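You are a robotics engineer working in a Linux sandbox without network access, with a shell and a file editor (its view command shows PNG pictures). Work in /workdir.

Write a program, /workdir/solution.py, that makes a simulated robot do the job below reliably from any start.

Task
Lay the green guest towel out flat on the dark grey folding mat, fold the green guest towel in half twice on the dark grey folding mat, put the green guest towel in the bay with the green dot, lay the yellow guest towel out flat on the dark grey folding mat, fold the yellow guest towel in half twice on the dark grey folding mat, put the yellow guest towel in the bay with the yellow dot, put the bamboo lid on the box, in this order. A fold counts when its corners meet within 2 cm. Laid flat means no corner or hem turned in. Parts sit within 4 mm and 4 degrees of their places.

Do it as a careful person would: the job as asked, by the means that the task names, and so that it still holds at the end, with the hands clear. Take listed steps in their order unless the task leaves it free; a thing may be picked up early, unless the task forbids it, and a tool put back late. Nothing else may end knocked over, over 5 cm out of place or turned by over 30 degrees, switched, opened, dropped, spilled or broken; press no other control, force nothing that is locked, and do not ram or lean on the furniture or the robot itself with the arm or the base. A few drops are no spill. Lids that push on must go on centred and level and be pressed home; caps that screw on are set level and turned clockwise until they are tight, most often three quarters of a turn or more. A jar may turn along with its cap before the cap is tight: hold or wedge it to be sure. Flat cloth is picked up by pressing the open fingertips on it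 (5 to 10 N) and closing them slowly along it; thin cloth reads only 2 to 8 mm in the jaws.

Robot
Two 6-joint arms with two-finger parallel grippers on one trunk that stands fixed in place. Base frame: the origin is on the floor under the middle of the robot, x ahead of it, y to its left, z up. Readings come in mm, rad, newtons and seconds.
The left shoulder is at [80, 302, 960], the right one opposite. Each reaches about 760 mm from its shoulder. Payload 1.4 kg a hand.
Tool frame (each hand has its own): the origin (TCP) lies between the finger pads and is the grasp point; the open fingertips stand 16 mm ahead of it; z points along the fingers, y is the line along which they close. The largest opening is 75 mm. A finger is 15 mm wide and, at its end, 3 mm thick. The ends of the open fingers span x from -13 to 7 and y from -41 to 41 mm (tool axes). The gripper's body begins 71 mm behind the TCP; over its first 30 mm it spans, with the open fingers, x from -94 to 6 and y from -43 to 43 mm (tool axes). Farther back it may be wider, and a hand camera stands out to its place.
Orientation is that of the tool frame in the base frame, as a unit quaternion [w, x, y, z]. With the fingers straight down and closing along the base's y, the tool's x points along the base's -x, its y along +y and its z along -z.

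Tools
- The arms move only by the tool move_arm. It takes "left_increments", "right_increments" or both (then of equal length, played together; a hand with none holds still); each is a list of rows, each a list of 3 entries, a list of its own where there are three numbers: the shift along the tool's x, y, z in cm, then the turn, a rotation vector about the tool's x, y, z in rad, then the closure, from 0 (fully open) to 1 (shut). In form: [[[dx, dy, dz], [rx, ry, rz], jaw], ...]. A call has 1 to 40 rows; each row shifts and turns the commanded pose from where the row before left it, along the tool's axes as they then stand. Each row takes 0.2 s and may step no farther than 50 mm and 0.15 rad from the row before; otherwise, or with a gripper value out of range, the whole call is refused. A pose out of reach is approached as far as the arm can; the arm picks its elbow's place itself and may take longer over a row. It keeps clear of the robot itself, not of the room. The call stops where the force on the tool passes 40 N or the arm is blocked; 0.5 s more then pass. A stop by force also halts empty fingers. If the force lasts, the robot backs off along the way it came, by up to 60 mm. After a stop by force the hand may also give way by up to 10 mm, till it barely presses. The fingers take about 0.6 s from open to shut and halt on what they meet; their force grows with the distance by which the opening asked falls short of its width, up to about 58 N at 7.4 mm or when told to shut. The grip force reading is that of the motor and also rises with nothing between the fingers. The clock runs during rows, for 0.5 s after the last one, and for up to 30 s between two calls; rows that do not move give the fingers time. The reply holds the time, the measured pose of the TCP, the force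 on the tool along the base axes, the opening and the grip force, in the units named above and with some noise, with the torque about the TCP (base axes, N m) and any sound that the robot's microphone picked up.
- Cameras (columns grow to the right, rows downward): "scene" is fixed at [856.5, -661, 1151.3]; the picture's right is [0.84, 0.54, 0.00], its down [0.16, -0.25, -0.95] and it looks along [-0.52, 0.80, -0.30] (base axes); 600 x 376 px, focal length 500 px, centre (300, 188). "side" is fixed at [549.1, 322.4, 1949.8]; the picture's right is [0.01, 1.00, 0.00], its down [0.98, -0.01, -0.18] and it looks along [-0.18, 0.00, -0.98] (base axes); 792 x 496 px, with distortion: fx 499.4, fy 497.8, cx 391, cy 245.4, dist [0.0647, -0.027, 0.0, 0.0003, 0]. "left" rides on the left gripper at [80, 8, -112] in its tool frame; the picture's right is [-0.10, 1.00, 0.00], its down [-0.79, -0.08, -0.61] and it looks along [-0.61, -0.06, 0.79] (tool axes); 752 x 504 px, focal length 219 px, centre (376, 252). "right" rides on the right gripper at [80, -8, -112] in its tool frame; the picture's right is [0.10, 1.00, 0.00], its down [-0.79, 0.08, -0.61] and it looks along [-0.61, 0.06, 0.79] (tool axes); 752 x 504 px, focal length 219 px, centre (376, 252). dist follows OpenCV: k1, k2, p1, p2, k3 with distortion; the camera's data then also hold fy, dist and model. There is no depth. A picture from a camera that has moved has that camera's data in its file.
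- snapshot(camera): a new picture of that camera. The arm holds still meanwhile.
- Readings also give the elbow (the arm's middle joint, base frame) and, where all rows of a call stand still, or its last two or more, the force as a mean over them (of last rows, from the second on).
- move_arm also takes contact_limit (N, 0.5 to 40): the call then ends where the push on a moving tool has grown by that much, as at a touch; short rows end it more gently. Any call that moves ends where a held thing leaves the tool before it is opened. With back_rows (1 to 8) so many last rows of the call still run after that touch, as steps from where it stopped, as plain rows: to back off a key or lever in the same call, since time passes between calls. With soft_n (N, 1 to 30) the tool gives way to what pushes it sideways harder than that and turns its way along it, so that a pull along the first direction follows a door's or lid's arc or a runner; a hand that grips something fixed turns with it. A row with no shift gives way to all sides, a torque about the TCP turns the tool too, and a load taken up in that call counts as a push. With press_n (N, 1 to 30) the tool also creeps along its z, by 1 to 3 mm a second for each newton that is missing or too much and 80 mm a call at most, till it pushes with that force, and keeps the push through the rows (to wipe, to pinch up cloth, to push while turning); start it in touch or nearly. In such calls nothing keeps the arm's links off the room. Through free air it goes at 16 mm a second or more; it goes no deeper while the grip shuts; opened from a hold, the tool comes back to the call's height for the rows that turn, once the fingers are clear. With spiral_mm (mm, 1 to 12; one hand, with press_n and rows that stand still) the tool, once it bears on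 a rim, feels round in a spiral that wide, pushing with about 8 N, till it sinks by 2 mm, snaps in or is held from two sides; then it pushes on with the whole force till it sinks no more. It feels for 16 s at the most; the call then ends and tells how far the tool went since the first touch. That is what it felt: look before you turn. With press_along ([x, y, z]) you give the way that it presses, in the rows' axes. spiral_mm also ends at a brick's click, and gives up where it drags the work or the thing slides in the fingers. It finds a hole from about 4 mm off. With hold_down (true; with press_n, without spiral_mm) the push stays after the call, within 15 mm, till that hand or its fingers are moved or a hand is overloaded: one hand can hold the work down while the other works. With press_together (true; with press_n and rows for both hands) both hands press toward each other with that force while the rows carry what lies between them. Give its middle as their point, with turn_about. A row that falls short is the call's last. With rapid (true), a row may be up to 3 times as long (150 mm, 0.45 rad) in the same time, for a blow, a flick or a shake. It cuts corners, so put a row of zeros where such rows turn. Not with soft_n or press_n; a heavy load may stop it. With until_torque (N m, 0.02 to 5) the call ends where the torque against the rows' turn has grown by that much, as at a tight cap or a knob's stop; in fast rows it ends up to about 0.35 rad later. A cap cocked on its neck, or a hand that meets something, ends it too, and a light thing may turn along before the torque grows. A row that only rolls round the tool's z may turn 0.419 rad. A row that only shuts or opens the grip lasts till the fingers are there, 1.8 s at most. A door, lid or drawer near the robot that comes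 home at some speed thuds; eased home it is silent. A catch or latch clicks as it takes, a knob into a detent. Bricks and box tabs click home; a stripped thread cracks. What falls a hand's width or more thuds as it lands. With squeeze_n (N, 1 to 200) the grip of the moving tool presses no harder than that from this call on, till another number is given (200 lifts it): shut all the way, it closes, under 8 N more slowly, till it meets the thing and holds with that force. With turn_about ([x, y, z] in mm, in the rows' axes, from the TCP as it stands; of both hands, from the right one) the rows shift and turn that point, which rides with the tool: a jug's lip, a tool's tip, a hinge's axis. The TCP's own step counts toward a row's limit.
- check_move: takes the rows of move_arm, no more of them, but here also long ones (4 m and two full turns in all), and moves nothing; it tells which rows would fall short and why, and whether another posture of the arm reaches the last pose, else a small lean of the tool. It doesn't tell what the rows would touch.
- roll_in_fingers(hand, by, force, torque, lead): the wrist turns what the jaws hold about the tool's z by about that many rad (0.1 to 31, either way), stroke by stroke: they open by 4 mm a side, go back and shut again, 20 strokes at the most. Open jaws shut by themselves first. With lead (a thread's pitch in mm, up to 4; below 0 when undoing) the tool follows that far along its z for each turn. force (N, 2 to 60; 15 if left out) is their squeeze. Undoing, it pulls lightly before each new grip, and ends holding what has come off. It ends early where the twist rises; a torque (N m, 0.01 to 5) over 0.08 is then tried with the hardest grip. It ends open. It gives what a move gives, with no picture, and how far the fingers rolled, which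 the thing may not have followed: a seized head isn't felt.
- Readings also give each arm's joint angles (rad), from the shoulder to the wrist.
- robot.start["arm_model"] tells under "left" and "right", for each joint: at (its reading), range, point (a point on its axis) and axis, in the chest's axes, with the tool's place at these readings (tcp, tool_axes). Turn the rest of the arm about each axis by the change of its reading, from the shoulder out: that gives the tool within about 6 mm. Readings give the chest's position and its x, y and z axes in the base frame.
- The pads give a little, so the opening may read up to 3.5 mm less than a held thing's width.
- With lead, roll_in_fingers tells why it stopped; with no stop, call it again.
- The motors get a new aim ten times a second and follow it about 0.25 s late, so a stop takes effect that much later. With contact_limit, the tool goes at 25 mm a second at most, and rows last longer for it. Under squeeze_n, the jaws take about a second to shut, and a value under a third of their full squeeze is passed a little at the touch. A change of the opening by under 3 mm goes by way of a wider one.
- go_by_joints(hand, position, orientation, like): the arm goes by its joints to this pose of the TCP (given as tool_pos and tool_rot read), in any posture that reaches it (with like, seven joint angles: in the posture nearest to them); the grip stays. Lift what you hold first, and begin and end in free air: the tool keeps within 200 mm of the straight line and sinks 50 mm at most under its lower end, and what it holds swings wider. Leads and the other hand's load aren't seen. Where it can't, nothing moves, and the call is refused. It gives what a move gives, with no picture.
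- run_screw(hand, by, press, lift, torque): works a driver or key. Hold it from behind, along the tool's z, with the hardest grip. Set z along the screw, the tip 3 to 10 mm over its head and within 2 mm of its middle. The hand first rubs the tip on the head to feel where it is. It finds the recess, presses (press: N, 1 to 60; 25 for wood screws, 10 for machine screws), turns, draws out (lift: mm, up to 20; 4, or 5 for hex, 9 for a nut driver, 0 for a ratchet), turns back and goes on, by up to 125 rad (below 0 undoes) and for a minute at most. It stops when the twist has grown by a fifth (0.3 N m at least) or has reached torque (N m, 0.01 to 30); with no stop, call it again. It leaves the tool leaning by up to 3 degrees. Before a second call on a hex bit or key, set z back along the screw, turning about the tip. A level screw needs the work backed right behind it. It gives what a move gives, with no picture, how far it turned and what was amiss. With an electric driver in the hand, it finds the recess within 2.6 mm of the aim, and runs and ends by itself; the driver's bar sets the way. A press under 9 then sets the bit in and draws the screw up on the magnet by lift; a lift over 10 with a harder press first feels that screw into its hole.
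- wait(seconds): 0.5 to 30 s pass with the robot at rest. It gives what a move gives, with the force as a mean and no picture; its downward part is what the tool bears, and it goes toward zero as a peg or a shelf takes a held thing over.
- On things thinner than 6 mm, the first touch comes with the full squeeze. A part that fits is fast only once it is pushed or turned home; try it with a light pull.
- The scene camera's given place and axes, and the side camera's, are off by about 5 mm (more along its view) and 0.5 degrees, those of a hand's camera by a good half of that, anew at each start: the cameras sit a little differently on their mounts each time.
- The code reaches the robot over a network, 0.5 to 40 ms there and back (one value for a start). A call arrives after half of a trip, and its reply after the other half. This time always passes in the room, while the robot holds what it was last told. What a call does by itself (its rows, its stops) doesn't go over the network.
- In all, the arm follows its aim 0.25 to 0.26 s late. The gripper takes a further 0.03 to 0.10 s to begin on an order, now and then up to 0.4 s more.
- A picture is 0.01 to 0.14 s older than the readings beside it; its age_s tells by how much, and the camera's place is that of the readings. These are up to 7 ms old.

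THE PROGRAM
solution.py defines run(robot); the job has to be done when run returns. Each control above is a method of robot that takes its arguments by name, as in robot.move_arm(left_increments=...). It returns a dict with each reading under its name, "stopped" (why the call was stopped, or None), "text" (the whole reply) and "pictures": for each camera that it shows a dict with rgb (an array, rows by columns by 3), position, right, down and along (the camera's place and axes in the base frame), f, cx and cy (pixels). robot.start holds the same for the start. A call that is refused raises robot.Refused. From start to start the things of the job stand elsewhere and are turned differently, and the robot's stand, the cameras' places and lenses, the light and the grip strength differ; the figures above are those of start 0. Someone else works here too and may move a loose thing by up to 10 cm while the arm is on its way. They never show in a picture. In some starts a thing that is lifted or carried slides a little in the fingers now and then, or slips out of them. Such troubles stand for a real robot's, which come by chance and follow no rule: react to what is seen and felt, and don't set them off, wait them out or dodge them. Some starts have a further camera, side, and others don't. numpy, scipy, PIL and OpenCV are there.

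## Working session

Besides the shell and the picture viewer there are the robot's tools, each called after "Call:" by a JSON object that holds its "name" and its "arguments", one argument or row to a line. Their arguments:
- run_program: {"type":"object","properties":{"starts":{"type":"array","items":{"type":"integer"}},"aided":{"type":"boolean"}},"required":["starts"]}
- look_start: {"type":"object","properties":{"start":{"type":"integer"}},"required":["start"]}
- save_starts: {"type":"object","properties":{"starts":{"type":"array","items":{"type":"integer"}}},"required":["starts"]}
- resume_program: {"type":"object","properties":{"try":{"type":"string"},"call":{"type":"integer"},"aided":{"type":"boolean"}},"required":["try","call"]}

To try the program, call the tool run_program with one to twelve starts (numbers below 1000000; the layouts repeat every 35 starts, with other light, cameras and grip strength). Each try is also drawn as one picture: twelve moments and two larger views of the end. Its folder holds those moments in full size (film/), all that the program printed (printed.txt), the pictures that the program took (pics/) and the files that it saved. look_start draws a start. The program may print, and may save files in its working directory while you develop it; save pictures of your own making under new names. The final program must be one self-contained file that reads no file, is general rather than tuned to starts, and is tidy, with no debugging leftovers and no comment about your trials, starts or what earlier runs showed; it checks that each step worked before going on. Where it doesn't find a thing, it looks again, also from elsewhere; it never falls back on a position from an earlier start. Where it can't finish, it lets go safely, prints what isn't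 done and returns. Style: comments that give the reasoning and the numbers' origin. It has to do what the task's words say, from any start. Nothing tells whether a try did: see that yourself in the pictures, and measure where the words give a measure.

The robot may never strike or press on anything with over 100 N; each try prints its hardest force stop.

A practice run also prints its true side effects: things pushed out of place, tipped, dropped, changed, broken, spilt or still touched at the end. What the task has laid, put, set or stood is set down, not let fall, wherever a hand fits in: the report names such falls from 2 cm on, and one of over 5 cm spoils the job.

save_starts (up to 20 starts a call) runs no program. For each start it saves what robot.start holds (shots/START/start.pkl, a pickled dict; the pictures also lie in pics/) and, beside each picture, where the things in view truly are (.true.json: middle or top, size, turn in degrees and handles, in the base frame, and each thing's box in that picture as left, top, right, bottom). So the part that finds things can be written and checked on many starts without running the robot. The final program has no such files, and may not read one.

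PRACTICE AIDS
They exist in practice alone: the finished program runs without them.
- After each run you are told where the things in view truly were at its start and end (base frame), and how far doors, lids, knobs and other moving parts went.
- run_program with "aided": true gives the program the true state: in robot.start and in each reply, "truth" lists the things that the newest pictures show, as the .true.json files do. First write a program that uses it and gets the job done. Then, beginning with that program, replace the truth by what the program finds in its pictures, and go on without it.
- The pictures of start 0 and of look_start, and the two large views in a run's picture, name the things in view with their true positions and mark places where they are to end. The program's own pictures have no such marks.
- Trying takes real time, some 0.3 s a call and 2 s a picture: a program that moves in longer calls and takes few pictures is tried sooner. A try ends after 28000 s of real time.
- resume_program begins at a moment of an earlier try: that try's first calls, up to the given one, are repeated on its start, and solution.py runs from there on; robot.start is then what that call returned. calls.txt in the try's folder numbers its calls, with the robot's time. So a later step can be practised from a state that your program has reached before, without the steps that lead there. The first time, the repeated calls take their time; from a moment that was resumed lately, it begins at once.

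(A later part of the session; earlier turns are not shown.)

```bash
cd /workdir && cat src/i_pack.py dev.py
```

```text
# ---------------------------------------------------------------------------------------------
# Box and lid
# ---------------------------------------------------------------------------------------------

STACK_WIDTH, STACK_FLAP = 66.0, 50.0        # as END_WIDTH and END_FLAP, for twice as many layers
STACK_ASIDE = 28.0                          # from the middle of the open end toward the corners
STACK_SKEW = 0.19                           # held off its middle, the stack hangs askew by this angle
# How far short of its place the pinched end is, and how high over the table; the stack hangs by 105 mm.
STOW_PATH = ((72, 108), (50, 86), (22, 61), (0, 34), (0, 26))


def walls(box):
    """The box's sides and its divider."""
    long, short = CASE
    return ([Block(box.point(0, y * (short - WALL / 2)), box.yaw, (long, WALL / 2), BOX_TOP) for y in (-1, 1)]
            + [Block(box.point(x * (long - WALL / 2), 0), box.yaw, (WALL / 2, short), BOX_TOP) for x in (-1, 0, 1)])


def inner_fingertip(stack, end):
    """Where it stands on a stack that is to be taken up, from the stack's middle."""
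    return (stack.half[1] - STACK_FLAP) * end + STACK_ASIDE * stack.R[:, 0]


class Packer(Folder):
    """Puts folded towels into the box, and the lid on it."""

    open_corner = None      # of the towel last laid in a bay: the directions of its hems and of its open end

    def bay(self, colour):
        return self.box.point(-BAY if colour == "green" else BAY, 0)

    def find_box(self):
        views = []
        for turn in (0, 0.35, -0.35):
            views += self.survey(self.box.p, turn)
            with contextlib.suppress(Trouble):
                self.box = self.box_in(views)
                return
        raise Trouble("the box was not found")

    def put_away(self, colour, stack, end):
        """A stack that no hand can take to its bay from where it lies is first slid to the nearest place where one can."""
        self.find_box()
        for _ in range(3):
            if self.stow(colour, stack, end):
                return
            shifts = sorted((self.mat.R @ vec(x, y, 0) for x in range(-120, 121, 40) for y in range(-120, 121, 40)), key=np.linalg.norm)
            for shift in shifts[1:]:
                there = Block(stack.p + shift, stack.yaw, stack.half, TABLE)
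                if (self.mat.covers(there.corners()).all() and self.apart_from_other(colour, there.p) > 100
                        and self.stowing(colour, there, end)):
                    break
            else:
                break
            self.note("slide", shift)
            self.drag(stack.p + 20 * unit(shift), shift + 10 * unit(shift), 50, 5)
            self.places[colour] = there.p
            stack, end = self.find_stack(colour, stack.yaw, end)
        raise Trouble("no hand reaches both the folded towel and its bay")

    def stowing(self, colour, stack, end):
        """The best way to take a stack to its bay, None if there is none: the hand's stand on the stack, its waypoints
        to over the bay, down into it and out again, and the turn from the stack's place to the bay."""
        hems, inner = stack.R[:, 0], inner_fingertip(stack, end)
        spot = stack.p + inner + STACK_WIDTH / 2 * end
        skew = STACK_SKEW * np.sign(np.cross(end, hems)[2])
        options = []
        for arm, yaw in itertools.product(self.arms, (stack.yaw, stack.yaw + np.pi)):
            take = level_lean(arm, spot, yaw, self.blocks, STACK_WIDTH + 8, 0, 8)
            for quarter, ahead in itertools.product(range(4 * (take is not None)), (6, 2, -2)):
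                # It lands centred if the pinch comes down 6 mm ahead of its place; the walls may not leave room for that.
                turn = wrap(self.box.yaw + quarter * np.pi / 2 - stack.yaw)
                grip = self.bay(colour) + rot(UP * turn) @ (inner + ahead * end - 5 * hems)
                way = rot(UP * (turn + skew)) @ end
                put = level_lean(arm, grip + 18 * way, yaw + turn + skew, walls(self.box), 45, take, 24)
                if put is not None:
                    options.append((abs(take) + abs(put) + 0.3 * abs(turn) - 0.03 * ahead, arm, facing(yaw, take),
                                    facing(yaw + turn + skew, put), grip, way, rot(UP * turn)))
        for cost, arm, take, put, grip, way, turn in sorted(options, key=lambda option: option[0]):
            stands = {arm: (spot, tipped(take, -end, END_TILT))}
            over = [Way(touching(spot - 35 * end, take, 70), take, 0, 0), Way(touching(spot - 80 * end, take, 185), take),
                    Way(touching(grip - 72 * way, put, 185), put)]
            down = [Way(touching(grip - short * way, put, height), put) for short, height in STOW_PATH]
            # The inner finger stays while they open, so that the flap can only fall outward.
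            out = [Way(touching(grip + beyond * way, put, height), put, 45) for beyond, height in ((18, 26), (26, 86), (26, 136))]
            with self.among(walls(self.box) + [self.lid]):
                if self.route(standing(stands, 70, width=STACK_WIDTH),
                              [standing(stands, 8, push=9)] + [{arm: pose} for pose in over + down + out]):
                    self.note('stow', arm.name, cost, take[:, 2], put[:, 2], turn[0], (grip - self.bay(colour)) @ turn @ end)
                    return stands, over, down, out, turn
        return None

    def stow(self, colour, stack, end):
        """Pinch the stack's open end as that of the strip before, which locks its four layers together near their
        corners. It hangs from there, and is laid into its bay with the creased side first."""
        stowing = self.stowing(colour, stack, end)
        if stowing is None:
            return False
        stands, over, down, out, turn = stowing
        arm, = stands
        self.pinch(stands, STACK_WIDTH, height=8, push=9)
        self.places[colour] = self.work.p
        with self.among(walls(self.box)):
            try:
                self.move({arm: over}, step=30, rest=1)
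                self.check_hold([arm])
                self.look(arm)
                self.note("over bay", colour, turn @ stack.R[:, 0], turn @ end)
                self.settle([arm], 2.0)
                self.move({arm: down}, step=15)
                self.settle([arm], 3.0)
            except Trouble:
                if arm.width > 1.5:
                    self.trail(arm)
                raise
            self.open_corner = turn @ stack.R[:, 0], turn @ end
            self.move({arm: out[0]}, rows=4, rest=1)
            self.move({arm: out[1:]}, step=15)
        self.outlines.pop(colour)
        self.note("stowed", colour, *self.open_corner)
        return True

    def check_bay(self, colour):
        corner = at(self.bay(colour) + 60 * sum(self.open_corner), BOX_FLOOR + 4.3 * LAYER)
        self.check_corners(self.open_corners(colour, corner, *self.open_corner, 2 * LAYER), self.tolerance)

    def take_out(self, colour):
        """Pinch the top layer in the bay, toward its corner, and lay the towel out on the mat."""
        spot = self.bay(colour) + 15 * sum(self.open_corner or ())
        options = [(abs(lean) + dist(spot, arm.foot) / 1000, arm, facing(yaw, lean)) for arm in self.arms
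                   for yaw in self.box.yaw + np.arange(4) * np.pi / 2
                   for lean in [level_lean(arm, spot, yaw, walls(self.box), PINCH_WIDTH, 0.1, 12)] if lean is not None]
        if not options:
            raise Trouble("no hand reaches into the bay")
        _, arm, R = min(options, key=lambda option: option[0])
        with self.among(walls(self.box)):
            self.peel({arm: (spot, R)}, 14)
            self.places[colour], self.open_corner = self.work.p, None
            self.trail(arm)

    def find_lid(self, rise=0.0):
        """Look at the lid from above and from the side; if it is not where it was, over the whole table."""
        arm = min(self.arms, key=lambda arm: dist(self.lid.p, arm.foot))
        views = []
        for x, y, z, yaw, lean in ((-20, -90 * arm.side, 230, 0.5 * arm.side, 0.3), (-10, 0, 200, 0, 0.25)):
            p = at(self.lid.p, TABLE + z + rise) + self.work.R @ vec(x, y, 0)
            p = arm.nearer(vec(max(p[0], 280), p[1], p[2]), 0.6)
            self.reach({arm: Way(p, arm.downward(p, self.work.yaw + yaw, lean), OPEN, 0)})
            views.append(self.look(arm))
        try:
            self.lid = self.lid_in(views, Block(self.lid.p, self.lid.yaw, (320, 240), TABLE), rise, [] if rise else [self.box])
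        except Trouble:
            if rise:
                raise
            views = [view for y in (-250, 0, 250) for view in self.survey(self.mat.point(0, y))]
            self.lid = self.lid_in(views, self.whole_table(), 0, [self.box])

    def knob_stands(self, arm, lid, rise=0.0):
        """The hand's poses on the knob, in the lid's frame, that it can reach there: fingertips 5 mm over the plate."""
        poses = []
        for lean in np.arange(-0.3, 0.76, 0.075):
            for turn in (0, np.pi):
                R = facing(turn, lean)
                p = UP * (PLUG + PLATE + 5) - TIP * R[:, 2] + 3 * R[:, 0]
                if all(can_stand(arm, lid.point(*p) + UP * (rise + up), lid.R @ R, [], 45) for up in (0, 45)):
                    poses.append((round(lean, 3), p, R))
        return poses

    def lid_grip(self, rise, target, target_rise):
        """The arm and its pose on the knob with which the lid can be taken to target; None if no arm reaches both."""
        options = [(abs(lean - 0.1) + dist(target.p, arm.foot) / 1000, arm, p, R, goal) for arm in self.arms
                   for lean, p, R in self.knob_stands(arm, self.lid, rise)
                   for goal in (target, Block(target.p, target.yaw + np.pi, CASE, target.top))
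                   if any(np.allclose(R, other) for _, _, other in self.knob_stands(arm, goal, target_rise))]
        return min(options, key=lambda option: option[0])[1:] if options else None

    def move_lid(self, rise, target, target_rise):
        """Carry the lid by its knob, low over the table, from rise to target. False if no arm reaches both."""
        grip = self.lid_grip(rise, target, target_rise)
        if grip is None:
            return False
        arm, p, R, goal = grip
        start = self.lid

        def holding(lid, height, **rest):
            return {arm: Way(lid.point(*p) + UP * height, lid.R @ R, **rest)}

        def beside_box(lid):
            """Next to the box, on the side where that lid is."""
            return Block(self.box.point(0, np.sign(self.box.local(lid.p)[1]) * (2 * CASE[1] + 35)), goal.yaw, CASE, TABLE)

        with self.among([]):
            self.reach(holding(start, rise + 70, width=50))
            self.look(arm)
            self.move(holding(start, rise + 25), step=25)
            self.settle([arm], 1.0)
            self.move(holding(start, rise), rows=3)
            self.settle([arm], 1.5)
            self.move({arm: Way(width=0)}, rest=1)
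            self.note("knob", arm.width)
            if not 12 < arm.width < 28:
                raise Trouble("the knob is not in the fingers")
            try:
                # The arm sags by some 12 mm under the lid.
                self.move(holding(start, rise + 35), step=15)
                if rise:
                    self.move(holding(beside_box(goal), rise + 35), step=20)
                if target_rise:
                    self.move(holding(beside_box(start), 35), step=25)
                    self.move(holding(beside_box(start), target_rise + 35), step=15)
                self.move(holding(goal, target_rise + 35), step=20, rest=1)
                self.settle([arm], 1.0)
                self.look(arm)
                self.note("lifted", arm)
                self.move(holding(goal, target_rise + PLUG + 4), step=10)
                self.settle([arm], 0.7)
                self.note("lifted", arm)
                self.move(holding(goal, target_rise, push=15 if target_rise else 3), rows=5, rest=1)
                self.note("lifted", arm)
            finally:
                # Wherever the carrying ended, the lid is under the hand.
                held_p, held_R = arm.pose
                turn = held_R @ R.T
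                self.lid = Block(held_p - turn @ p, bearing(turn[:, 0]), CASE, TABLE + PLUG + PLATE)
                self.lid.top += SEAT * self.box.covers(self.lid.p)
            self.move({arm: Way(width=50, push=0)}, rest=1)
            self.move(holding(goal, target_rise + 70), step=25)
        return True

    def press_lid(self):
        """Press either end of the lid home with the fingertips. Returns how far each end stands over its seat."""
        heights = []
        seated = BOX_TOP + PLATE - TABLE
        for x in (-130, 130):
            spot = self.box.point(x, 0)
            arm = min(self.arms, key=lambda arm: dist(spot, arm.foot))
            while spot[0] < 285:        # nearer than this, the hand would meet the robot
                spot = spot + 5 * unit(self.box.p - spot)
            stands = {arm: (spot, arm.leaned(at(spot, BOX_TOP + 70), facing(arm.outward(spot), 0.1), 0.3))}
            self.reach(standing(stands, seated + 55, width=0, push=0))
            self.look(arm)
            with self.among([]):
                self.move(standing(stands, seated + 15), step=25)
                self.move(standing(stands, seated + 3, push=12), rows=4, rest=1)
                heights.append(arm.tip[2] - TABLE - seated)
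                self.move(standing(stands, seated + 55, push=0), rows=3)
        self.note("pressed", *heights)
        return heights

    def lid_sits(self):
        heights = self.press_lid()
        self.find_lid(SEAT)
        # A lid whose plug is on the rim stands 8 mm higher.
        return max(heights) < 4.5 and dist(self.lid.p, self.box.p) < 4 and abs(wrap(self.lid.yaw - self.box.yaw, np.pi)) < 0.04

    def put_lid_on(self):
        """Where no arm reaches both the lid and the box, or the lid does not sit, it goes by way of the mat."""
        stopover = Block(self.work.p, self.box.yaw, CASE, TABLE)
        for _ in range(8):
            try:
                if self.box.covers(self.lid.p):
                    if self.lid_sits():
                        return
                    self.move_lid(SEAT, stopover, 0)
                    continue
                self.find_lid()
                if self.lid_grip(0, self.box, SEAT):
                    self.find_box()
                if not (self.move_lid(0, self.box, SEAT) or self.move_lid(0, stopover, 0)):
                    break
            except Trouble as trouble:
                self.recover(trouble)
        raise Trouble("the lid is not on the box")
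import time, pickle, glob, os
def load():
    src=''.join(open(f).read() for f in sorted(glob.glob('/workdir/src/*.py')))
    return src
import linecache; _s=load(); linecache.cache['src']=(len(_s),None,_s.splitlines(True),'src'); exec(compile(_s,'src','exec'),globals())
class Rec:
    """wraps the robot: logs calls, saves pictures with the truth"""
    def __init__(s,robot):
        s._r=robot; s.start=robot.start; s.Refused=robot.Refused; s.f=open('log.txt','w'); s.t0=time.time(); s.last=robot.start; s.truth={}; s.n=0; s.tag=''; s.shots=[]; s.quiet=False
        s._t(robot.start)
    def _t(s,r):
        for t in r.get('truth') or []: s.truth[t['name']]=t
    def T(s,name): return [t for n,t in s.truth.items() if name in n][0]
    def corners(s,c='green'): return np.array(s.T(c+' guest')['own_corners'])
    def log(s,*a): print('[%.0f/%.1f]'%(time.time()-s.t0,s.last['time']),*[np.round(x,1).tolist() if isinstance(x,np.ndarray) else (round(x,2) if isinstance(x,float) else x) for x in a],file=s.f,flush=True)
    def tlog(s,c):
        t=s.T(c+' guest'); s.log('   truth',c,np.array(t['own_corners']).astype(int).tolist(),t['lies_open'],t['top_z'])
    def __getattr__(s,name):
        def f(**k):
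            r=getattr(s._r,name)(**k); s._t(r); s.calls=getattr(s,'__dict__').get('calls',0)+1
            if name=='snapshot':
                c=k['camera']; P=r['pictures'][c]; s.n+=1; fn=f's{s.n:03d}_{s.tag}_{c}.png'
                cv2.imwrite(fn,np.asarray(P['rgb'])[...,::-1])
                s.shots.append(dict(file=fn,cam=c,call=s.calls,pic={a:b for a,b in P.items() if a!='rgb'},truth=list(s.truth.values()),r={a:b for a,b in s.last.items() if a not in('pictures','truth','text','arm_model')}))
                pickle.dump(s.shots,open('shots.pkl','wb'))
            elif 'time' in r:
                s.last=r
                odd=[l[:150] for l in r['text'].split('\n') if any(w in l for w in('short','sound','heard','stopped'))]
                if odd or not s.quiet:
                    s.log('#%d'%s.calls,*[x for h in HANDS if h+'_increments' in k for x in(h[0].upper(),len(k[h+'_increments']),np.array(r[h+'_tool_pos']).round().astype(int),'F',np.array(r.get(h+'_mean force',r[h+'_wrist_force'])),'w',r[h+'_grip_width'],r[h+'_grip_force'])],*odd)
            return r
        return f
TOP=[c for c in (globals().get(n) for n in('Job','Packer','Folder','Spreader')) if c][0]
def startno(): return int(os.getcwd().split('start')[-1].split('_')[0])
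def runno(): return int(os.getcwd().split('/')[-1][:3])
class TimeUp(Exception): pass
class Dev(TOP):
    def __init__(s,robot,state=None):
        s.rec=Rec(robot); s.rec.quiet=True; super().__init__(s.rec); s.log=s.rec.log; s.states={}; s.nshape=0; s.viewids=[]
        if state:
            run,call=state; S=pickle.load(open(glob.glob('/workdir/runs/%s/states.pkl'%run)[0],'rb')); d=S[max(k for k in S if k<=call)]
            s.rec.calls=call; s.rec.truth={**d['truth'],**s.rec.truth}
            for a,(e,i) in zip(s.arms,d['arms']): a.errors,a.information=e,i; a.resync(); a.jaw=1. if a.width<20 else a.jaw
            for k in('mat','work','box','lid'): setattr(s,k,Block(*d[k]))
            s.places=d['places']
    def layers(s,c,N,E,tag):
        """L1..L4 relative to their mean; the order is fixed after fold 1"""
        if not s.aided(): return
        C=s.tc(c)
        if tag=='F2' or not hasattr(s,'ord'):
            if hasattr(s,'C1'):
                A=s.C1; e=(A-A.mean(0))@E; fx=sorted([k for k in range(4) if e[k]>0],key=lambda k:A[k,2]); mv=sorted([k for k in range(4) if e[k]<=0],key=lambda k:-A[k,2]); s.ord=fx+mv
                if len(s.ord)==4: D=A[s.ord]; s.log('   strip: L2-L1',np.round([(D[1]-D[0])@E,(D[1]-D[0])@N]).astype(int),'L3-L4',np.round([-(D[2]-D[3])@E,(D[2]-D[3])@N]).astype(int))
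            else: s.ord=list(np.argsort(C[:,2]))
        C=C[s.ord]; D=C-C[:2].mean(0)
        s.log('  ',tag.ljust(8),'e',np.round(D@E).astype(int),'n',np.round(D@N).astype(int),'z',C[:,2].astype(int)-740,'XY',round(max(dist(a,b) for a in C for b in C)),'top',int(s.rec.T(c+' guest')['top_z'])-740)
    def open_corners(s,c,corner,N,E,drop):
        r=super().open_corners(c,corner,N,E,drop)
        if drop>LAYER:
            try: s.peer(corner-128*N,10*E,215 if s.box.covers(corner) else 175); s.closeups[-1]['crease']=s.rec.n; pickle.dump(s.closeups,open('closeups.pkl','wb'))
            except Trouble as t: pass
        return r
    def call(s,control,**k):
        if (time.time()-s.rec.t0>s.cap or os.path.exists('/workdir/STOP')) and all(a.jaw<0.9 for a in s.arms): raise TimeUp()
        return super().call(control,**k)
    cap=1e9; nfold=0
    def job(s,cap):
        s.cap=cap
        try: s.work_through(); s.log('FINISHED')
        except TimeUp: s.log('time up')
        except Exception: import traceback; s.log('CRASH',traceback.format_exc())
    def take_out(s,c): s.log('TAKE OUT'); return super().take_out(c)
    def get_bearings(s): super().get_bearings(); s.report()
    def save(s):
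        if s.lid:
            s.states[s.rec.calls]=dict(arms=[(a.errors,a.information) for a in s.arms],places=dict(s.places),truth=dict(s.rec.truth),**{k:(b.p,b.yaw,b.half,b.top) for k in('mat','work','box','lid') for b in [getattr(s,k)]})
            pickle.dump(s.states,open('states.pkl','wb'))
    def look(s,arm):
        v=super().look(arm); s.rec.shots[-1]['fit']=(v.p,v.R,v.fits); pickle.dump(s.rec.shots,open('shots.pkl','wb')); s.viewids.append(s.rec.n); s.save(); return v
    def towel(s,c,**k):
        s.viewids=[]; s.colour=c; return super().towel(c,**k)
    def own(s,p):
        """truth -> the program's frame"""
        m=s.rec.T('folding mat'); return (np.array(p,float)-m['top'])@rot(UP*np.radians(m['yaw']+90))@s.mat.R.T+s.mat.p
    def tc(s,c): return s.own(s.rec.corners(c))
    def aided(s): return bool(s.rec.truth)
    def report(s):
        if not s.aided(): return
        m=s.rec.T('folding mat'); out=['mat',s.mat.p[:2]-m['top'][:2],np.degrees(s.mat.yaw)-m['yaw']-90,'work',s.mat.local(s.work.p)[:2],round(np.degrees(s.work.yaw-s.mat.yaw))]
        for n,b in(('towel box',s.box),('lid',s.lid)):
            t=s.rec.T(n); out+=[n,(b.p-s.own(t['centre']))[:2],wrap(np.degrees(b.yaw-s.mat.yaw)-t['yaw']+m['yaw'],180)]
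        s.log(*out,'fits',[x['fit'][2] for x in s.rec.shots if 'fit' in x])
    def note(s,kind,*a):
        if kind=='shape':
            c,sh,tips=a; s.nshape+=1; s.colour=c; t=s.rec.T(c+' guest') if s.aided() else None
            C=s.tc(c) if t else np.zeros((0,3)); s.C=C
            s.log('SHAPE',s.nshape,'#%d'%s.rec.calls,c,'area %.2f'%(sh.area/62500),'whole' if sh.whole else 'PART',*(['open',t['lies_open'],'top',int(t['top_z'])] if t else []),*(['far-left-near-right',np.linalg.norm(q-np.roll(q,1,0),axis=1).astype(int),'diag',int(dist(q[0],q[2])),int(dist(q[1],q[3]))] if tips is not None and (q:=np.roll(tips,-int(np.argmax(s.work.local(tips)@vec(1,1,0))),0)) is not None else []),'at',s.work.local(sh.middle)[:2].astype(int))
            s.rec.f.flush(); s.shapes=getattr(s,'shapes',[])+[dict(n=s.nshape,colour=c,views=list(s.viewids),C=C,call=s.rec.calls,grips=[],truth=t,middle=sh.middle)]; pickle.dump(s.shapes,open('shapes.pkl','wb'))
        elif kind=='choice':
            s.shapes[-1]['grips']=a[1]; s.shapes[-1].setdefault('tried',[]).append(a); pickle.dump(s.shapes,open('shapes.pkl','wb'))
            s.log('   choice',float(a[0]),*[('c' if k else 'h')+('%d:%d'%(d.argmin(),d.min()) if len(d) else '') for p,k in a[1] for d in [np.linalg.norm((s.C-p)[:,:2],axis=1)]])
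        elif kind=='pinched':
            if s.aided():
                for x in a[0]: s.look(x)
                C=s.tc(s.colour); T=[x.pose[0]+TIP*x.pose[1][:,2] for x in a[0]]; y=[x.pose[1][:,1] for x in a[0]][0]; y=y*np.sign(y@(heading(s.work.yaw)+heading(s.work.yaw+np.pi/2))); m=np.mean(T,0)
                s.log('   pinched: corners along closing line',np.round((C-m)@y).astype(int),'miss',*[np.round(t-sp)[:2].astype(int) for t,(sp,_) in zip(T,a[0].values())])
        elif kind=='folded':
            c,k,sh,b,ex=a; s.log('FOLD%d'%k,'#%d'%s.rec.calls,c,'size',b.half*2,'filled',float(ex),'area %.3f'%(sh.area/62500),'yaw',int(np.degrees(b.yaw-s.work.yaw))); s.C1=s.tc(c) if k==1 and s.aided() else getattr(s,'C1',None); s.C1 is None and delattr(s,'C1')
            s.folds=getattr(s,'folds',[])+[dict(k=k,colour=c,views=list(s.viewids),C=s.tc(c) if s.aided() else None,call=s.rec.calls,block=(b.p,b.yaw,b.half),excess=ex)]; pickle.dump(s.folds,open('folds.pkl','wb'))
        elif kind=='closeup':
            s.closeups=getattr(s,'closeups',[])+[dict(zip('colour corner N E boxed drop outward'.split(),a),view=s.rec.n,call=s.rec.calls,C=s.tc(a[0]) if s.aided() else None)]; pickle.dump(s.closeups,open('closeups.pkl','wb'))
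        elif kind=='corners': s.closeups[-1]['seen']=a[0]
        elif kind=='resting': s.closeups[-1]['resting']=a[0]; pickle.dump(s.closeups,open('closeups.pkl','wb'))
        elif kind=='apart':
            f=s.closeups[-1]; C=f['C']
            if C is not None and f['drop']==LAYER: C=C[np.argsort([dist(c,f['corner']) for c in C])[:2]]
            s.log('CHECK','bay' if f['boxed'] else 'strip' if f['drop']==LAYER else 'stack','#%d'%s.rec.calls,'seen',round(a[0]),'only',round(farthest(f['seen'])),'true',round(farthest(C)) if C is not None else '?','tol',a[1],'out',f['outward'])
        elif kind=='layers': s.layers(*a)
        elif kind=='stage':
            if s.aided() and getattr(s,'trace',0): s.rec.tag=a[0]; a[0]=='top' or s.hand_view(a[1]); s.rec.tag='end'
            if s.aided() and (getattr(s,'trace',0) or a[0]=='top'):
                tag,arm,E,N=a[:4]; A=s.C1; e=(A-A.mean(0))@E; o=sorted([k for k in range(4) if e[k]>0],key=lambda k:A[k,2])+sorted([k for k in range(4) if e[k]<=0],key=lambda k:-A[k,2])
                C=s.tc(s.colour)[o]; D=C-arm.tip; F=np.c_[E,N,UP]
                s.log('  ',tag.ljust(8),'tip',np.round((arm.tip-at(A.mean(0),740))@F).astype(int),'lean %.2f'%(arm.pose[1][:,2]@N),'e',np.round(D@E).astype(int),'n',np.round(D@N).astype(int),'z',C[:,2].astype(int)-740,*(['seen-true',np.round((a[4]-C[:2].mean(0))@F[:,:2]),'seen-end',np.round((a[4]-a[5])@F[:,:2])] if tag=='top' else []))
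        elif kind in('stowed','over bay'):
            s.layers(*a,kind)
            if s.aided() and kind=='stowed': s.log('STOWED #%d'%s.rec.calls,'off bay (e,n)',(s.own(s.rec.T(a[0]+' guest')['centre'])-s.bay(a[0]))@np.c_[a[2],a[1]],'box moved',(s.own(s.rec.T('towel box')['centre'])-s.box.p)@np.c_[a[2],a[1]])
        elif kind=='room':
            s.log('ROOM #%d'%s.rec.calls,a[0],'area %.2f'%(a[1].area/62500),'depth',float(a[2])); s.shapes=getattr(s,'shapes',[])+[dict(n=0,colour=a[0],views=list(s.viewids),C=s.tc(a[0]) if s.aided() else np.zeros((0,3)),middle=a[1].middle,call=s.rec.calls,grips=[])]
        elif kind=='end':
            arm,way,flap,d=a; s.log('   end',arm.name,'way',int(round(way@s.work.R[:,1])),'flap',float(flap),'moved',float(d@way),'z',float(arm.tip[2]-740))
        elif kind=='box':
            s.log('BOX #%d'%s.rec.calls,'score',a[1],'doubt',a[2],'moved',(a[0].p-s.box.p)[:2],*(['est-true',(a[0].p-s.own(s.rec.T('towel box')['centre']))[:2]] if s.aided() else []))
        elif kind=='lid':
            s.log('LID #%d'%s.rec.calls,'score',a[1],'doubt',a[2]); s.box and s.lidlog(a[0])
        elif kind=='lifted':
            s.aided() and s.hand_view(a[0]); s.log('   hand',a[0].pose[0],'F',a[0].force,'w',a[0].width); s.lidlog(s.box)
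        else: s.log('  ',kind,*a)
    def lidlog(s,b):
        if s.aided():
            t=s.rec.T('lid'); x=s.rec.T('towel box'); m=s.rec.T('folding mat')
            s.log('   est-true',(b.p-s.own(t['centre']))[:2],wrap(np.degrees(b.yaw-s.mat.yaw)-t['yaw']+m['yaw'],180),'lid-box',np.subtract(t['centre'],x['centre'])[:2],wrap(t['yaw']-x['yaw'],180),'z',t['foot_top_z'],'tilt',t['tilt'],'box',np.subtract(x['centre'],m['top'])[:2])
    def pinch(s,stands,*a,**k):
        try: return super().pinch(stands,*a,**k)
        finally: s.log('   pinch',a[0] if a else '',*[(x.name[0],x.width,s.reply[x.name+'_grip_force']) for x in stands])
    def rel(s,n,c='green',tag=''):
        if not s.aided(): return
        C=s.tc(c); e=np.cross(UP,n); D=C-C.mean(0); t=s.rec.T(c+' guest')
        s.log('  ',tag,'n',np.round(D@n).astype(int),'e',np.round(D@e).astype(int),'z',C[:,2].astype(int)-740,'xy',round(max(dist(a,b) for a in C for b in C)),'3d',round(max(np.linalg.norm(a-b) for a in C for b in C)),t['lies_open'],int(t['top_z']))
```

```bash
cd /workdir && cat src/c_clear.py; cat story.py; cat build.py
```

```text
# ---------------------------------------------------------------------------------------------
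# Clearance
# ---------------------------------------------------------------------------------------------

BEAM_FRONT, BEAM_END, BEAM_TOP = 170.0, 430.0, 866.0       # the robot's own beam with its margin, as check_move reports it


class Block:
    """An upright block on the table: middle, turn, half sizes, and the height of its top."""

    def __init__(self, middle, yaw, half, top):
        self.p, self.yaw, self.R, self.half, self.top = at(middle, TABLE), yaw, rot(UP * yaw), vec(*half), top

    def local(self, points):
        return (points - self.p) @ self.R

    def point(self, x, y, z=0.0):
        return self.p + self.R @ vec(x, y, z)

    def covers(self, points, margin=0.0):
        return (np.abs(self.local(points)[..., :2]) <= self.half + margin).all(-1)

    def corners(self):
        return np.array([self.point(*(self.half * (x, y)), z) for x in (-1, 1) for y in (-1, 1) for z in (0, self.top - TABLE)])

    def gap(self, points):
        """Distance from the nearest of the points; negative inside."""
        over = np.c_[np.abs(self.local(points)[:, :2]) - self.half, points[:, 2] - self.top]
        return float((np.linalg.norm(np.maximum(over, 0), axis=1) + np.minimum(over.max(1), 0)).min())


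def hand_points(p, R, width):
    """Points on the outside of the fingers, the gripper's body and the camera."""
    t = np.linspace(0, 1, 7)[:, None]
    wedge = np.vstack([(1 - t) * (x0, 3, 16) + t * (x1, 24, -60) for x0, x1 in ((7, 7), (-3, -44), (-13, -94))])
    wedge[:, 1] += width / 2
    camera = Arm.CAMERA + vec((20, 0, 0), (0, 25, 0), (0, -25, 0), (-35, 0, 0))
    return np.vstack([wedge, wedge * (1, -1, 1), camera]) @ R.T + p


def camera_height(p, R):
    """Over the table; the camera's housing reaches some 20 mm round its middle."""
    return (p + R @ Arm.CAMERA)[2] - 20 - TABLE


def arm_balls(arm, p, R):
    """The hand, wrist and forearm as a row of balls: their middles and radii."""
    elbow, hinge, wrist = arm.chain(p, R)[0][2:5]
    hand = vec((-3, 0, 0), (-20, 0, -35), (-15, 20, -75), (-15, -20, -75), (-68, 20, -75), (-68, -20, -75),
               (-44, 0, -125), (30, 0, -112), Arm.CAMERA) @ R.T + p
    forearm = [hinge + (elbow - hinge) * t for t in (0, 0.3, 0.6)]
    return np.vstack([hand, wrist, forearm]), vec(25, 38, 44, 44, 44, 44, 38, 15, 29, 48, 50, 42, 42)


def arms_gap(first, second):
    """Free distance between two sets of balls."""
    return float((np.linalg.norm(first[0][:, None] - second[0], axis=2) - first[1][:, None] - second[1]).min())


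def clears_beam(p, R, width):
    points = hand_points(p, R, width)
    return not ((points[:, 0] < BEAM_FRONT) & (np.abs(points[:, 1]) < BEAM_END) & (points[:, 2] < BEAM_TOP)).any()


def touching(spot, R, height=0.0):
    """The TCP's place when the fingertips are this high over a spot of the table."""
    return at(spot, TABLE + height) - R[:, 2] * TIP


def can_stand(arm, p, R, blocks, width, push=0.0):
    """Whether the hand reaches this pose and the one 25 mm over it, clear of the beam and the blocks."""
    error = arm.tool_error(p, R)
    return (all(arm.chain(*nudged(p + UP * rise, R, -error))[2] > 0.1 for rise in (0, 25))
            and all(block.gap(hand_points(p, R, width)) > 4 for block in blocks)
            and clears_beam(*arm.command_for(p, R, push), width))


def level_lean(arm, spot, yaw, blocks, width, lean=0.0, height=0.0):
    """The lean, as near to the given one as can be, with which both fingertips stand on a spot; else None.

    The hand leans about its closing line only, which keeps the tips level. Past 0.75 rad the camera would
    come down on the table.
    """
    leans = sorted(np.arange(-0.45, 0.76, 0.075), key=lambda angle: abs(angle - lean))
    for angle in leans:
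        R = facing(yaw, angle)
        p = touching(spot, R, height)
        if arm.chain(p, R)[2] > 0 and can_stand(arm, p, R, blocks, width, PINCH_PUSH):
            return angle
    return None


# ---------------------------------------------------------------------------------------------
# Moving
# ---------------------------------------------------------------------------------------------

class Way:
    """A waypoint. What is left out stays as it was; width is the opening in mm, push in N."""

    def __init__(self, p=None, R=None, width=None, push=None):
        self.p, self.R, self.width, self.push = p, R, width, push

    def after(self, last):
        return Way(*(old if new is None else new for new, old in zip(vars(self).values(), vars(last).values())))

    def toward(self, end, t):
        return Way(self.p + (end.p - self.p) * t, self.R @ rot(rotvec(self.R.T @ end.R) * t),
                   self.width + (end.width - self.width) * t, self.push + (end.push - self.push) * t)


def commands_along(arm, path):
    """The commands that take an arm along a path of true poses, the first of which is its present one."""
    return [Way(*arm.command, path[0].width, 0)] + [Way(*arm.command_for(way.p, way.R, way.push), way.width, 0)
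                                                    for way in path[1:]]


def row(here, there):
    """The row of move_arm that leads from one command to the next."""
    return [(here.R.T @ (there.p - here.p) / 10).tolist(), rotvec(here.R.T @ there.R).tolist(),
            float(np.clip(1 - there.width / OPEN, 0, 1))]


class Body:
    """Moves both arms along waypoints given as true poses, and takes their pictures."""

    blocks = ()

    def __init__(self, robot):
        self.robot = robot
        self.reply = robot.start
        self.left, self.right = self.arms = [Arm(name, robot.start) for name in HANDS]

    def other(self, arm):
        return self.right if arm is self.left else self.left

    def plan(self, ways, step=45.0, rows=1):
        """One pose per row for each arm; each leg takes at least so many rows (0.2 s each) of at most step mm."""
        ways = {arm: way if isinstance(way, list) else [way] for arm, way in ways.items()}
        paths = {arm: [Way(*arm.goal, OPEN * (1 - arm.jaw), arm.push)] for arm in ways}
        for leg in range(max(map(len, ways.values()))):
            ends = {arm: (way[leg] if leg < len(way) else Way()).after(paths[arm][-1]) for arm, way in ways.items()}
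            count = int(np.ceil(max(max(rows, np.linalg.norm(end.p - paths[arm][-1].p) / step,
                                        np.linalg.norm(rotvec(paths[arm][-1].R.T @ end.R)) / max(0.135, step / 333))
                                    for arm, end in ends.items())))
            for arm, end in ends.items():
                paths[arm] += [paths[arm][-1].toward(end, (k + 1) / count) for k in range(count)]
        for arm, path in paths.items():
            for way in path[1:]:
                way.R = arm.leaned(way.p, way.R, room=0.05)
            gaps = [min([camera_height(way.p, way.R)] + [block.gap(hand_points(way.p, way.R, way.width))
                                                         for block in self.blocks]) for way in path]
            if min(gaps[1:]) < min(0, gaps[0] - 1):
                raise Trouble(f"the {arm.name} hand would hit something")
        gaps = [arms_gap(*(arm_balls(arm, paths[arm][k].p, paths[arm][k].R) if arm in paths else arm_balls(arm, *arm.goal)
                           for arm in self.arms)) for k in range(len(next(iter(paths.values()))))]
        if min(gaps[1:]) < min(-4, gaps[0] - 3):
            raise Trouble("the arms would meet")
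        return paths

    def allows(self, ways):
        """Whether these waypoints keep clear of the things on the table and, as the robot says, of the robot."""
        try:
            self.plan(ways)
            rows = {}
            for arm, path in self.plan(ways, step=150).items():
                path = commands_along(arm, path)
                rows[arm.name + "_increments"] = [row(a, b) for a, b in zip(path, path[1:])]
            return "would fall short" not in self.robot.check_move(**rows)["text"]
        except (Trouble, self.robot.Refused):
            return False

    def move(self, ways, step=45.0, rows=1, rest=0, **options):
        """ways: {arm: Way or list of Ways}, played together; rest rows follow for the arms to come to a stand."""
        paths = self.plan(ways, step, rows)
        for arm, path in paths.items():
            if np.linalg.norm(path[-1].p - path[0].p) > 100:
                arm.trim = np.zeros(6)
        self.play({arm: commands_along(arm, path) for arm, path in paths.items()}, rest, options)
        for arm, path in paths.items():
            arm.goal, arm.push = (path[-1].p, path[-1].R), path[-1].push

    def settle(self, arms, tolerance=1.5):
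        """Friction leaves a hand up to a centimetre off its goal: add what is missing to the command."""
        for _ in range(5):
            misses = {arm: np.r_[arm.goal[0] - arm.pose[0], rotvec(arm.goal[1] @ arm.pose[1].T)] for arm in arms}
            misses = {arm: miss for arm, miss in misses.items()
                      if np.linalg.norm(miss[:3]) > tolerance or np.linalg.norm(miss[3:]) > 0.015 * tolerance}
            if not misses:
                return
            for arm, miss in misses.items():
                arm.trim = np.clip(arm.trim + miss, *np.outer((-1, 1), (30, 30, 30, 0.1, 0.1, 0.1)))
            self.move({arm: Way() for arm in misses})

    def play(self, commands, rest, options):
        """Send commanded poses as rows, split where they exceed a row's 50 mm or 0.15 rad."""
        rows = {arm: [] for arm in commands}
        for k in range(1, len(next(iter(commands.values())))):
            legs = {arm: path[k - 1:k + 1] for arm, path in commands.items()}
            parts = int(np.ceil(max(max(np.linalg.norm(b.p - a.p) / 49.5, np.linalg.norm(rotvec(a.R.T @ b.R)) / 0.148, 1)
                                    for a, b in legs.values())))
            for arm, (a, b) in legs.items():
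                rows[arm] += [row(a.toward(b, part / parts), a.toward(b, (part + 1) / parts)) for part in range(parts)]
        for arm in rows:
            rows[arm] += [[[0, 0, 0], [0, 0, 0], rows[arm][-1][2]]] * rest
        for first in range(0, len(next(iter(rows.values()))), 40):
            self.call("move_arm", **{arm.name + "_increments": r[first:first + 40] for arm, r in rows.items()}, **options)
            for arm in rows:
                arm.jaw = rows[arm][first:first + 40][-1][2]
            why = self.reply["stopped"] or ("as far as the arm can" in self.reply["text"] and "out of reach")
            if why:
                self.call("move_arm", **{arm.name + "_increments": [[[0, 0, 0], [0, 0, 0], arm.jaw]] * 2 for arm in rows})
                for arm in rows:
                    arm.resync()
                raise Trouble(f"a move ended early: {why}")
        for arm, path in commands.items():
            arm.command = path[-1].p, path[-1].R

    def call(self, control, **arguments):
        try:
            self.reply = getattr(self.robot, control)(**arguments)
        except self.robot.Refused as refusal:
            raise Trouble(f"refused: {refusal}") from None
        for arm in self.arms:
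            arm.read(self.reply)

    def hand_view(self, arm, picture=None):
        """A picture of the arm's camera, with its own hand and the other arm blanked."""
        view = View(picture or self.robot.snapshot(camera=arm.name)["pictures"][arm.name])
        other = self.other(arm)
        corners = np.vstack([np.eye(3), -np.eye(3)]) * 1.4
        view.hide(hand_hulls(*arm.reading, arm.width) + hand_hulls(*other.reading, other.width)
                  + [middle + radius * corners for middle, radius in zip(*arm_balls(other, *other.reading))])
        return view
import sys,re,glob
for d in sorted(glob.glob('runs/'+sys.argv[1]+'*'),key=lambda d:int(d.split('start')[1])):
    out=[]; last=''
    for l in open(d+'/log.txt'):
        t=re.match(r'\[(\d+)/([\d.]+)\]',l)
        if not t: continue
        last=t[0]
        if 'SHAPE' in l:
            m=re.search(r'(green|yellow) area ([\d.]+)',l); out.append(m[2][1:] if m[2][0]=='0' else m[2])
        elif 'choice' in l: out.append('('+''.join(re.findall(r' ([ch])\d',l))+')')
        elif 'trouble' in l: out.append('!'+l.split('trouble')[1].strip().replace('a move ended early: ','')[:26]+'!')
        elif 'FOLD' in l: out.append('F%s@%d'%(l.split('FOLD')[1][0],float(t[2])))
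        elif re.search(r' (F2|stowed) +e',l): out.append('<'+re.search(r'XY (\d+)',l)[1]+'>')
        elif 'STOWED' in l: out.append('S\n     ')
        elif 'ROOM' in l: out.append('R')
        elif 'CHECK' in l: w=l.split(); out.append('%s:%s/%s'%({'strip':'p','stack':'k','bay':'B'}[w[2]],w[5],w[9]))
        elif 'CRASH' in l or 'FINISHED' in l or 'TAKE OUT' in l: out.append(l.split()[1])
        elif 'pressed' in l: out.append('LID')
    print(d.split('start')[1].ljust(5),' '.join(out),last)
"""src/*.py -> solution.py, without the note() statements"""
import ast, glob, re, sys
src=''.join(open(f).read() for f in sorted(glob.glob('/workdir/src/*.py')))
lines=src.split('\n'); drop=set()
for n in ast.walk(ast.parse(src)):
    if isinstance(n,ast.Expr) and isinstance(n.value,ast.Call) and isinstance(n.value.func,ast.Attribute) and n.value.func.attr=='note':
        drop|=set(range(n.lineno-1,n.end_lineno))
out='\n'.join(l for k,l in enumerate(lines) if k not in drop)
ast.parse(out); assert '.note(' not in out
open(sys.argv[1] if len(sys.argv)>1 else '/workdir/solution.py','w').write(out)
print(len(out.split('\n')),'lines')
```

```bash
cd /workdir && cat cl.py top.py; cat rounds.py; python f1s.py 062 | tail -25; cat aft.py
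```

```text
from dev import *
from top import masked
import sys
out=[]
for run in sorted(glob.glob('runs/061*')+glob.glob('runs/062*')):
    S=pickle.load(open(run+'/shots.pkl','rb')); st=pickle.load(open(run+'/states.pkl','rb')); was=False; log=open(run+'/log.txt').read().split('\n')
    for i,(a,b) in enumerate(zip(S,S[1:])):
        if (a['cam'],b['cam'])!=('left','right') or b['call']-a['call']!=1 or 'fit' not in a or 'fit' not in b or i<20: continue
        r=a['r']
        if min(r['left_grip_width'],r['right_grip_width'])<70 or min(r['left_tool_pos'][2],r['right_tool_pos'][2])<880: continue
        up={c:[t for t in b['truth'] if c+' guest' in t['name']][0]['top_z']>860 for c in COLOURS}
        if any(up.values()) and not was:
            prev=[l for l in log if l.startswith('[') and float(l.split('/')[1].split(']')[0])<r['time'] and any(w in l for w in(' pinch ','end ','taut','early'))][-3:]
            print(run[5:],'t',r['time'],up,'|'.join(p[:70] for p in prev))
        was=any(up.values())
        out.append((run,i+1,up))
pickle.dump(out,open('cl.pkl','wb')); print(len(out),sum(any(o[2].values()) for o in out))
"""top views of logged folds: top.py RUN [k]"""
import sys,glob,pickle
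from dev import *
from mont import mont
def view(run,S,i):
    s=S[i-1]; v=View(dict(s['pic'],rgb=cv2.imread(run+'/'+s['file'])[...,::-1])); v.p,v.R=s['fit'][:2]; return v
def topview(v,p,yaw,half,z=748,cell=0.6):
    g=Map(Block(p,yaw,half,z),cell); im=np.exp(np.nan_to_num(g.colours(v)))-4
    return g,np.ascontiguousarray(np.clip(im*1.7,0,255).astype(np.uint8)[...,::-1])
if __name__=='__main__':
    ims=[];lab=[]
    for run in sorted(glob.glob('runs/'+sys.argv[1]+'*')):
        if not os.path.exists(run+'/folds.pkl'): continue
        S=pickle.load(open(run+'/shots.pkl','rb'))
        for f in pickle.load(open(run+'/folds.pkl','rb')):
            if len(sys.argv)>2 and str(f['k']) not in sys.argv[2]: continue
            for i in f['views'][:int(sys.argv[4]) if len(sys.argv)>4 else 2]:
                p,yaw,half=f['block']; g,im=topview(view(run,S,i),p,yaw,(90,90 if f['k']==2 else 150))
                if f['C'] is not None:
                    for k,c in enumerate(g.cells(f['C'])): cv2.circle(im,(int(c[1]),int(c[0])),2,(0,0,255),-1)
                ims.append(im); lab.append(run[5:].replace('_start','/')+' %s%d'%(f['colour'][0],f['call']))
    cols=int(sys.argv[3]) if len(sys.argv)>3 else 4
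    mont(ims,'view/a.png',cols,min(420,1500//cols),lab)
def masked(run,S,i):
    s=S[i-1]
    class R: start=s['r']
    b=Body(R); v=b.hand_view(b.arms[HANDS.index(s['cam'])],dict(s['pic'],rgb=cv2.imread(run+'/'+s['file'])[...,::-1])); v.p,v.R=s['fit'][:2]; return v
import pickle,glob,sys,re,numpy as np,collections
from dev import *
T=collections.defaultdict(list)
for d in sorted(sum((glob.glob('runs/'+p+'*') for p in sys.argv[1:]),[])):
    try: S=pickle.load(open(d+'/shapes.pkl','rb'))
    except: continue
    log=open(d+'/log.txt').read().split('\n')
    idx={int(re.search(r'SHAPE (\d+)',l)[1]):k for k,l in enumerate(log) if 'SHAPE' in l}
    S=[s for s in S if s['n']]
    for a,b in zip(S,S[1:]):
        if not a['grips'] or not len(a['C']): continue
        seg=log[idx[a['n']]:idx[b['n']]+1]
        if any('FOLD' in l or 'trouble' in l for l in seg): continue
        A0,A1=(float(re.search(r'area ([\d.]+)',l)[1]) for l in(seg[0],seg[-1]))
        sq='far-left' in seg[-1]
        kinds=[];ks=[]
        for p,c in a['grips']:
            dd=np.linalg.norm((a['C']-p)[:,:2],axis=1); ks.append(dd.argmin())
            kinds.append(('T' if dd.min()<52 else 'f') if c else 'h')
        key=''.join(sorted(kinds))
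        w=[float(x) for l in seg if ' pinch ' in l for x in re.findall(r"\('[lr]', ([\d.]+)",l)][-len(kinds):]
        if key=='TT':
            # order of own_corners
            key+=str(sorted(ks))[1:-1].replace(', ','')
        T[key].append((A0,A1,sq,max(w) if w else 0))
for k,v in sorted(T.items()):
    v=np.array(v); print(k.ljust(6),len(v),'before %.2f after %.2f square %.2f'%tuple(v[:,:3].mean(0)),'after',np.percentile(v[:,1],[10,30,50,70,90]).round(2),'thick>6: %.2f'%(v[:,3]>6).mean(), 'sq|thin %.2f'%v[v[:,3]<=6,2].mean(),'after|thin %.2f'%v[v[:,3]<=6,1].mean(),'after|thick %.2f'%v[v[:,3]>6,1].mean())
79 3210 L F n +2 e +0 R F n +6 e +0 open 1.0 z [3 3 8 3] yaw0 -3 yaw -1 sides [255, 255, 254, 255, 364, 357]  [-92, -105, 98, 107] miss [3, -1] [-1, -1]
79 3012 L F n-15 e +0 R F n -6 e +1 open 0.98 z [10  5  3  3] yaw0 -2 yaw -3 sides [258, 256, 254, 250, 362, 358]  [95, -113, -109, 103] miss [1, -2] [1, 1]
79 3012 L F n -4 e +1 R F n -2 e +0 open 0.98 z [5 4 5 3] yaw0 +3 yaw -2 sides [258, 253, 251, 255, 362, 357]  [103, -108, -113, 98] miss [-2, -1] [3, 0]
79 0123 L F n-19 e+11 R F n +0 e +9 open 1.0 z [4 3 3 3] yaw0 -2 yaw -2 sides [257, 255, 257, 255, 364, 360]  [94, 99, -102, -104] miss [0, -1] [-1, 0]
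80 3210 L F n -1 e -1 R F n +7 e +3 open 1.0 z [ 3  3  5 10] yaw0 -1 yaw -2 sides [255, 254, 257, 257, 362, 360]  [-102, -104, 101, 101] miss [-1, 2] [-1, -2]
80 2301 L F n +0 e +3 R N n -6 e -5 open 0.99 z [7 3 6 3] yaw0 -3 yaw -3 sides [252, 253, 258, 255, 363, 356]  [-102, -100, 97, 98] miss [-1, 2] [0, 0]
80 3210 L F n -2 e +1 R F n +6 e +4 open 0.98 z [3 4 6 8] yaw0 -2 yaw -3 sides [258, 254, 250, 250, 357, 357]  [-102, -103, 99, 103] miss [-1, 3] [-1, -2]
81 3210 L F n +0 e +0 R F n+10 e +3 open 1.0 z [3 5 3 4] yaw0 +2 yaw +0 sides [257, 257, 258, 258, 364, 364]  [-97, -103, 99, 105] miss [1, 1] [-3, -2]
81 2301 L F n -4 e+25 R F n +2 e+12 open 1.0 z [12  3  3  7] yaw0 +1 yaw -1 sides [258, 256, 254, 256, 367, 357]  [-105, -109, 100, 96] miss [-1, 1] [-2, -1]
82 2103 L F n-11 e +6 R F n +1 e +6 open 1.0 z [3 3 7 4] yaw0 +1 yaw -2 sides [255, 256, 255, 255, 357, 365]  [-102, 101, 104, -108] miss [-1, 1] [-1, -1]
82 2301 L F n-10 e+11 R N n-19 e-12 open 0.98 z [8 5 3 3] yaw0 +3 yaw +1 sides [248, 249, 257, 250, 354, 357]  [-101, -108, 89, 111] miss [-4, 1] [-1, -3]
82 3012 L F n-10 e -2 R F n -7 e +2 open 1.0 z [11  3  3  3] yaw0 +3 yaw -2 sides [256, 258, 256, 254, 362, 362]  [99, -108, -112, 101] miss [-2, 0] [0, -1]
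84 0321 L F n -2 e +4 R F n +6 e +6 open 0.96 z [3 4 3 6] yaw0 -3 yaw -3 sides [258, 250, 248, 253, 358, 355]  [102, -98, -103, 99] miss [-3, 2] [-1, -3]
84 2301 L F n-10 e +7 R F n +3 e +4 open 0.95 z [14  3  7  8] yaw0 -1 yaw -3 sides [248, 251, 255, 247, 349, 358]  [-100, -112, 100, 99] miss [-3, 2] [-1, -3]
84 1230 L F n -5 e +6 R F n+14 e +7 open 0.98 z [3 3 7 3] yaw0 +0 yaw +0 sides [250, 254, 258, 252, 355, 362]  [-109, 100, 102, -104] miss [-4, 0] [0, -2]
85 3210 L F n +0 e +2 R F n+11 e +2 open 0.97 z [3 3 7 3] yaw0 -2 yaw +0 sides [249, 247, 257, 252, 355, 355]  [-109, -101, 103, 100] miss [-3, 1] [-1, -2]
85 0321 L F n-11 e +1 R F n -5 e +3 open 0.97 z [3 7 5 4] yaw0 +2 yaw +0 sides [258, 250, 247, 256, 356, 359]  [88, -111, -107, 101] miss [-3, 2] [-2, -3]
85 3012 L F n-11 e +3 R F n -2 e +1 open 1.0 z [9 3 4 3] yaw0 -3 yaw -3 sides [258, 255, 254, 254, 362, 360]  [94, -102, -111, 103] miss [-1, 2] [1, -1]
85 2301 L F n -7 e +6 R F n +4 e +8 open 0.98 z [9 6 3 3] yaw0 +2 yaw -2 sides [258, 249, 252, 256, 355, 363]  [-100, -113, 104, 100] miss [-2, 2] [-1, -1]
85 2301 L F n -6 e +6 R F n +3 e +8 open 1.0 z [10  3  3  3] yaw0 +0 yaw +0 sides [258, 256, 254, 256, 364, 359]  [-104, -108, 103, 100] miss [-2, 1] [-1, -2]
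85 3012 L F n -8 e +1 R F n +3 e +0 open 1.0 z [7 3 3 3] yaw0 +0 yaw -2 sides [258, 257, 254, 257, 362, 362]  [99, -102, -110, 103] miss [-1, 1] [-2, 1]
86 3210 L F n +0 e +0 R F n+10 e -2 open 0.98 z [3 3 4 4] yaw0 +1 yaw -1 sides [251, 252, 255, 250, 353, 360]  [-97, -104, 98, 100] miss [1, 2] [-2, 0]
86 3210 L F n -7 e +7 R F n +9 e +3 open 0.99 z [ 3 10  3  7] yaw0 +7 yaw -1 sides [255, 254, 255, 254, 356, 364]  [-100, -107, 98, 101] miss [1, 1] [-2, -1]
86 3012 L F n -6 e +8 R F n+16 e +7 open 0.98 z [8 3 5 3] yaw0 +3 yaw +0 sides [245, 256, 258, 249, 357, 356]  [101, -103, -112, 100] miss [0, 3] [3, -2]
90 2103 L F n -5 e +9 R N n-11 e -8 open 1.0 z [3 3 3 3] yaw0 -1 yaw -1 sides [258, 256, 255, 256, 365, 359]  [-103, 99, 103, -100] miss [-2, 1] [0, -1]
"""aft.py KEY first count: top views after rounds of that kind"""
import pickle,glob,sys,re,numpy as np,collections
from dev import *
from mont import mont
from top import view,topview
def rounds(prefixes):
  for d in sorted(sum((glob.glob('runs/'+p+'*') for p in prefixes),[])):
    try: S=pickle.load(open(d+'/shapes.pkl','rb'))
    except: continue
    log=open(d+'/log.txt').read().split('\n')
    idx={int(re.search(r'SHAPE (\d+)',l)[1]):k for k,l in enumerate(log) if 'SHAPE' in l}
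    S=[s for s in S if s['n']]
    for a,b in zip(S,S[1:]):
        if not a['grips'] or not len(a['C']): continue
        seg=log[idx[a['n']]:idx[b['n']]+1]
        if any('FOLD' in l or 'trouble' in l for l in seg): continue
        kinds=[];ks=[]
        for p,c in a['grips']:
            dd=np.linalg.norm((a['C']-p)[:,:2],axis=1); ks.append(int(dd.argmin()))
            kinds.append(('T' if dd.min()<52 else 'f') if c else 'h')
        key=''.join(sorted(kinds))
        w=[float(x) for l in seg if ' pinch ' in l for x in re.findall(r"\('[lr]', ([\d.]+)",l)][-len(kinds):]
        if key=='TT': key+='d' if abs(ks[0]-ks[1])==2 else 'n'
        yield d,a,b,key+('+' if max(w)>6 else '-'),ks,w
def pic(d,f,k=0):
    S=pickle.load(open(d+'/shots.pkl','rb'))
    g,im=topview(view(d,S,f['views'][k]),f['C'].mean(0),np.pi,(190,190),745,1.0); im=np.ascontiguousarray(im)
    for k,c in enumerate(g.cells(f['C'])): cv2.putText(im,str(k),(int(c[1])-4,int(c[0])+4),0,0.5,(0,0,255),2)
    for p,k in f['grips']:
        c=g.cells(p[None])[0]; cv2.circle(im,(int(c[1]),int(c[0])),8,(255,0,0) if k else (255,255,0),2)
    return im
if __name__=='__main__':
    ims=[];lab=[]; a0=int(sys.argv[2]); both=len(sys.argv)>4
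    for d,a,b,key,ks,w in [r for r in rounds(['061','062']) if re.fullmatch(sys.argv[1],r[3])][a0:a0+int(sys.argv[3])]:
        if both: ims.append(pic(d,a)); lab.append('%s %s'%(key,w))
        ims.append(pic(d,b)); lab.append('%s#%d %s'%(d[5:].replace('_start','/'),b['n'],ks))
    mont(ims,'view/a.png',6,260,lab)
```

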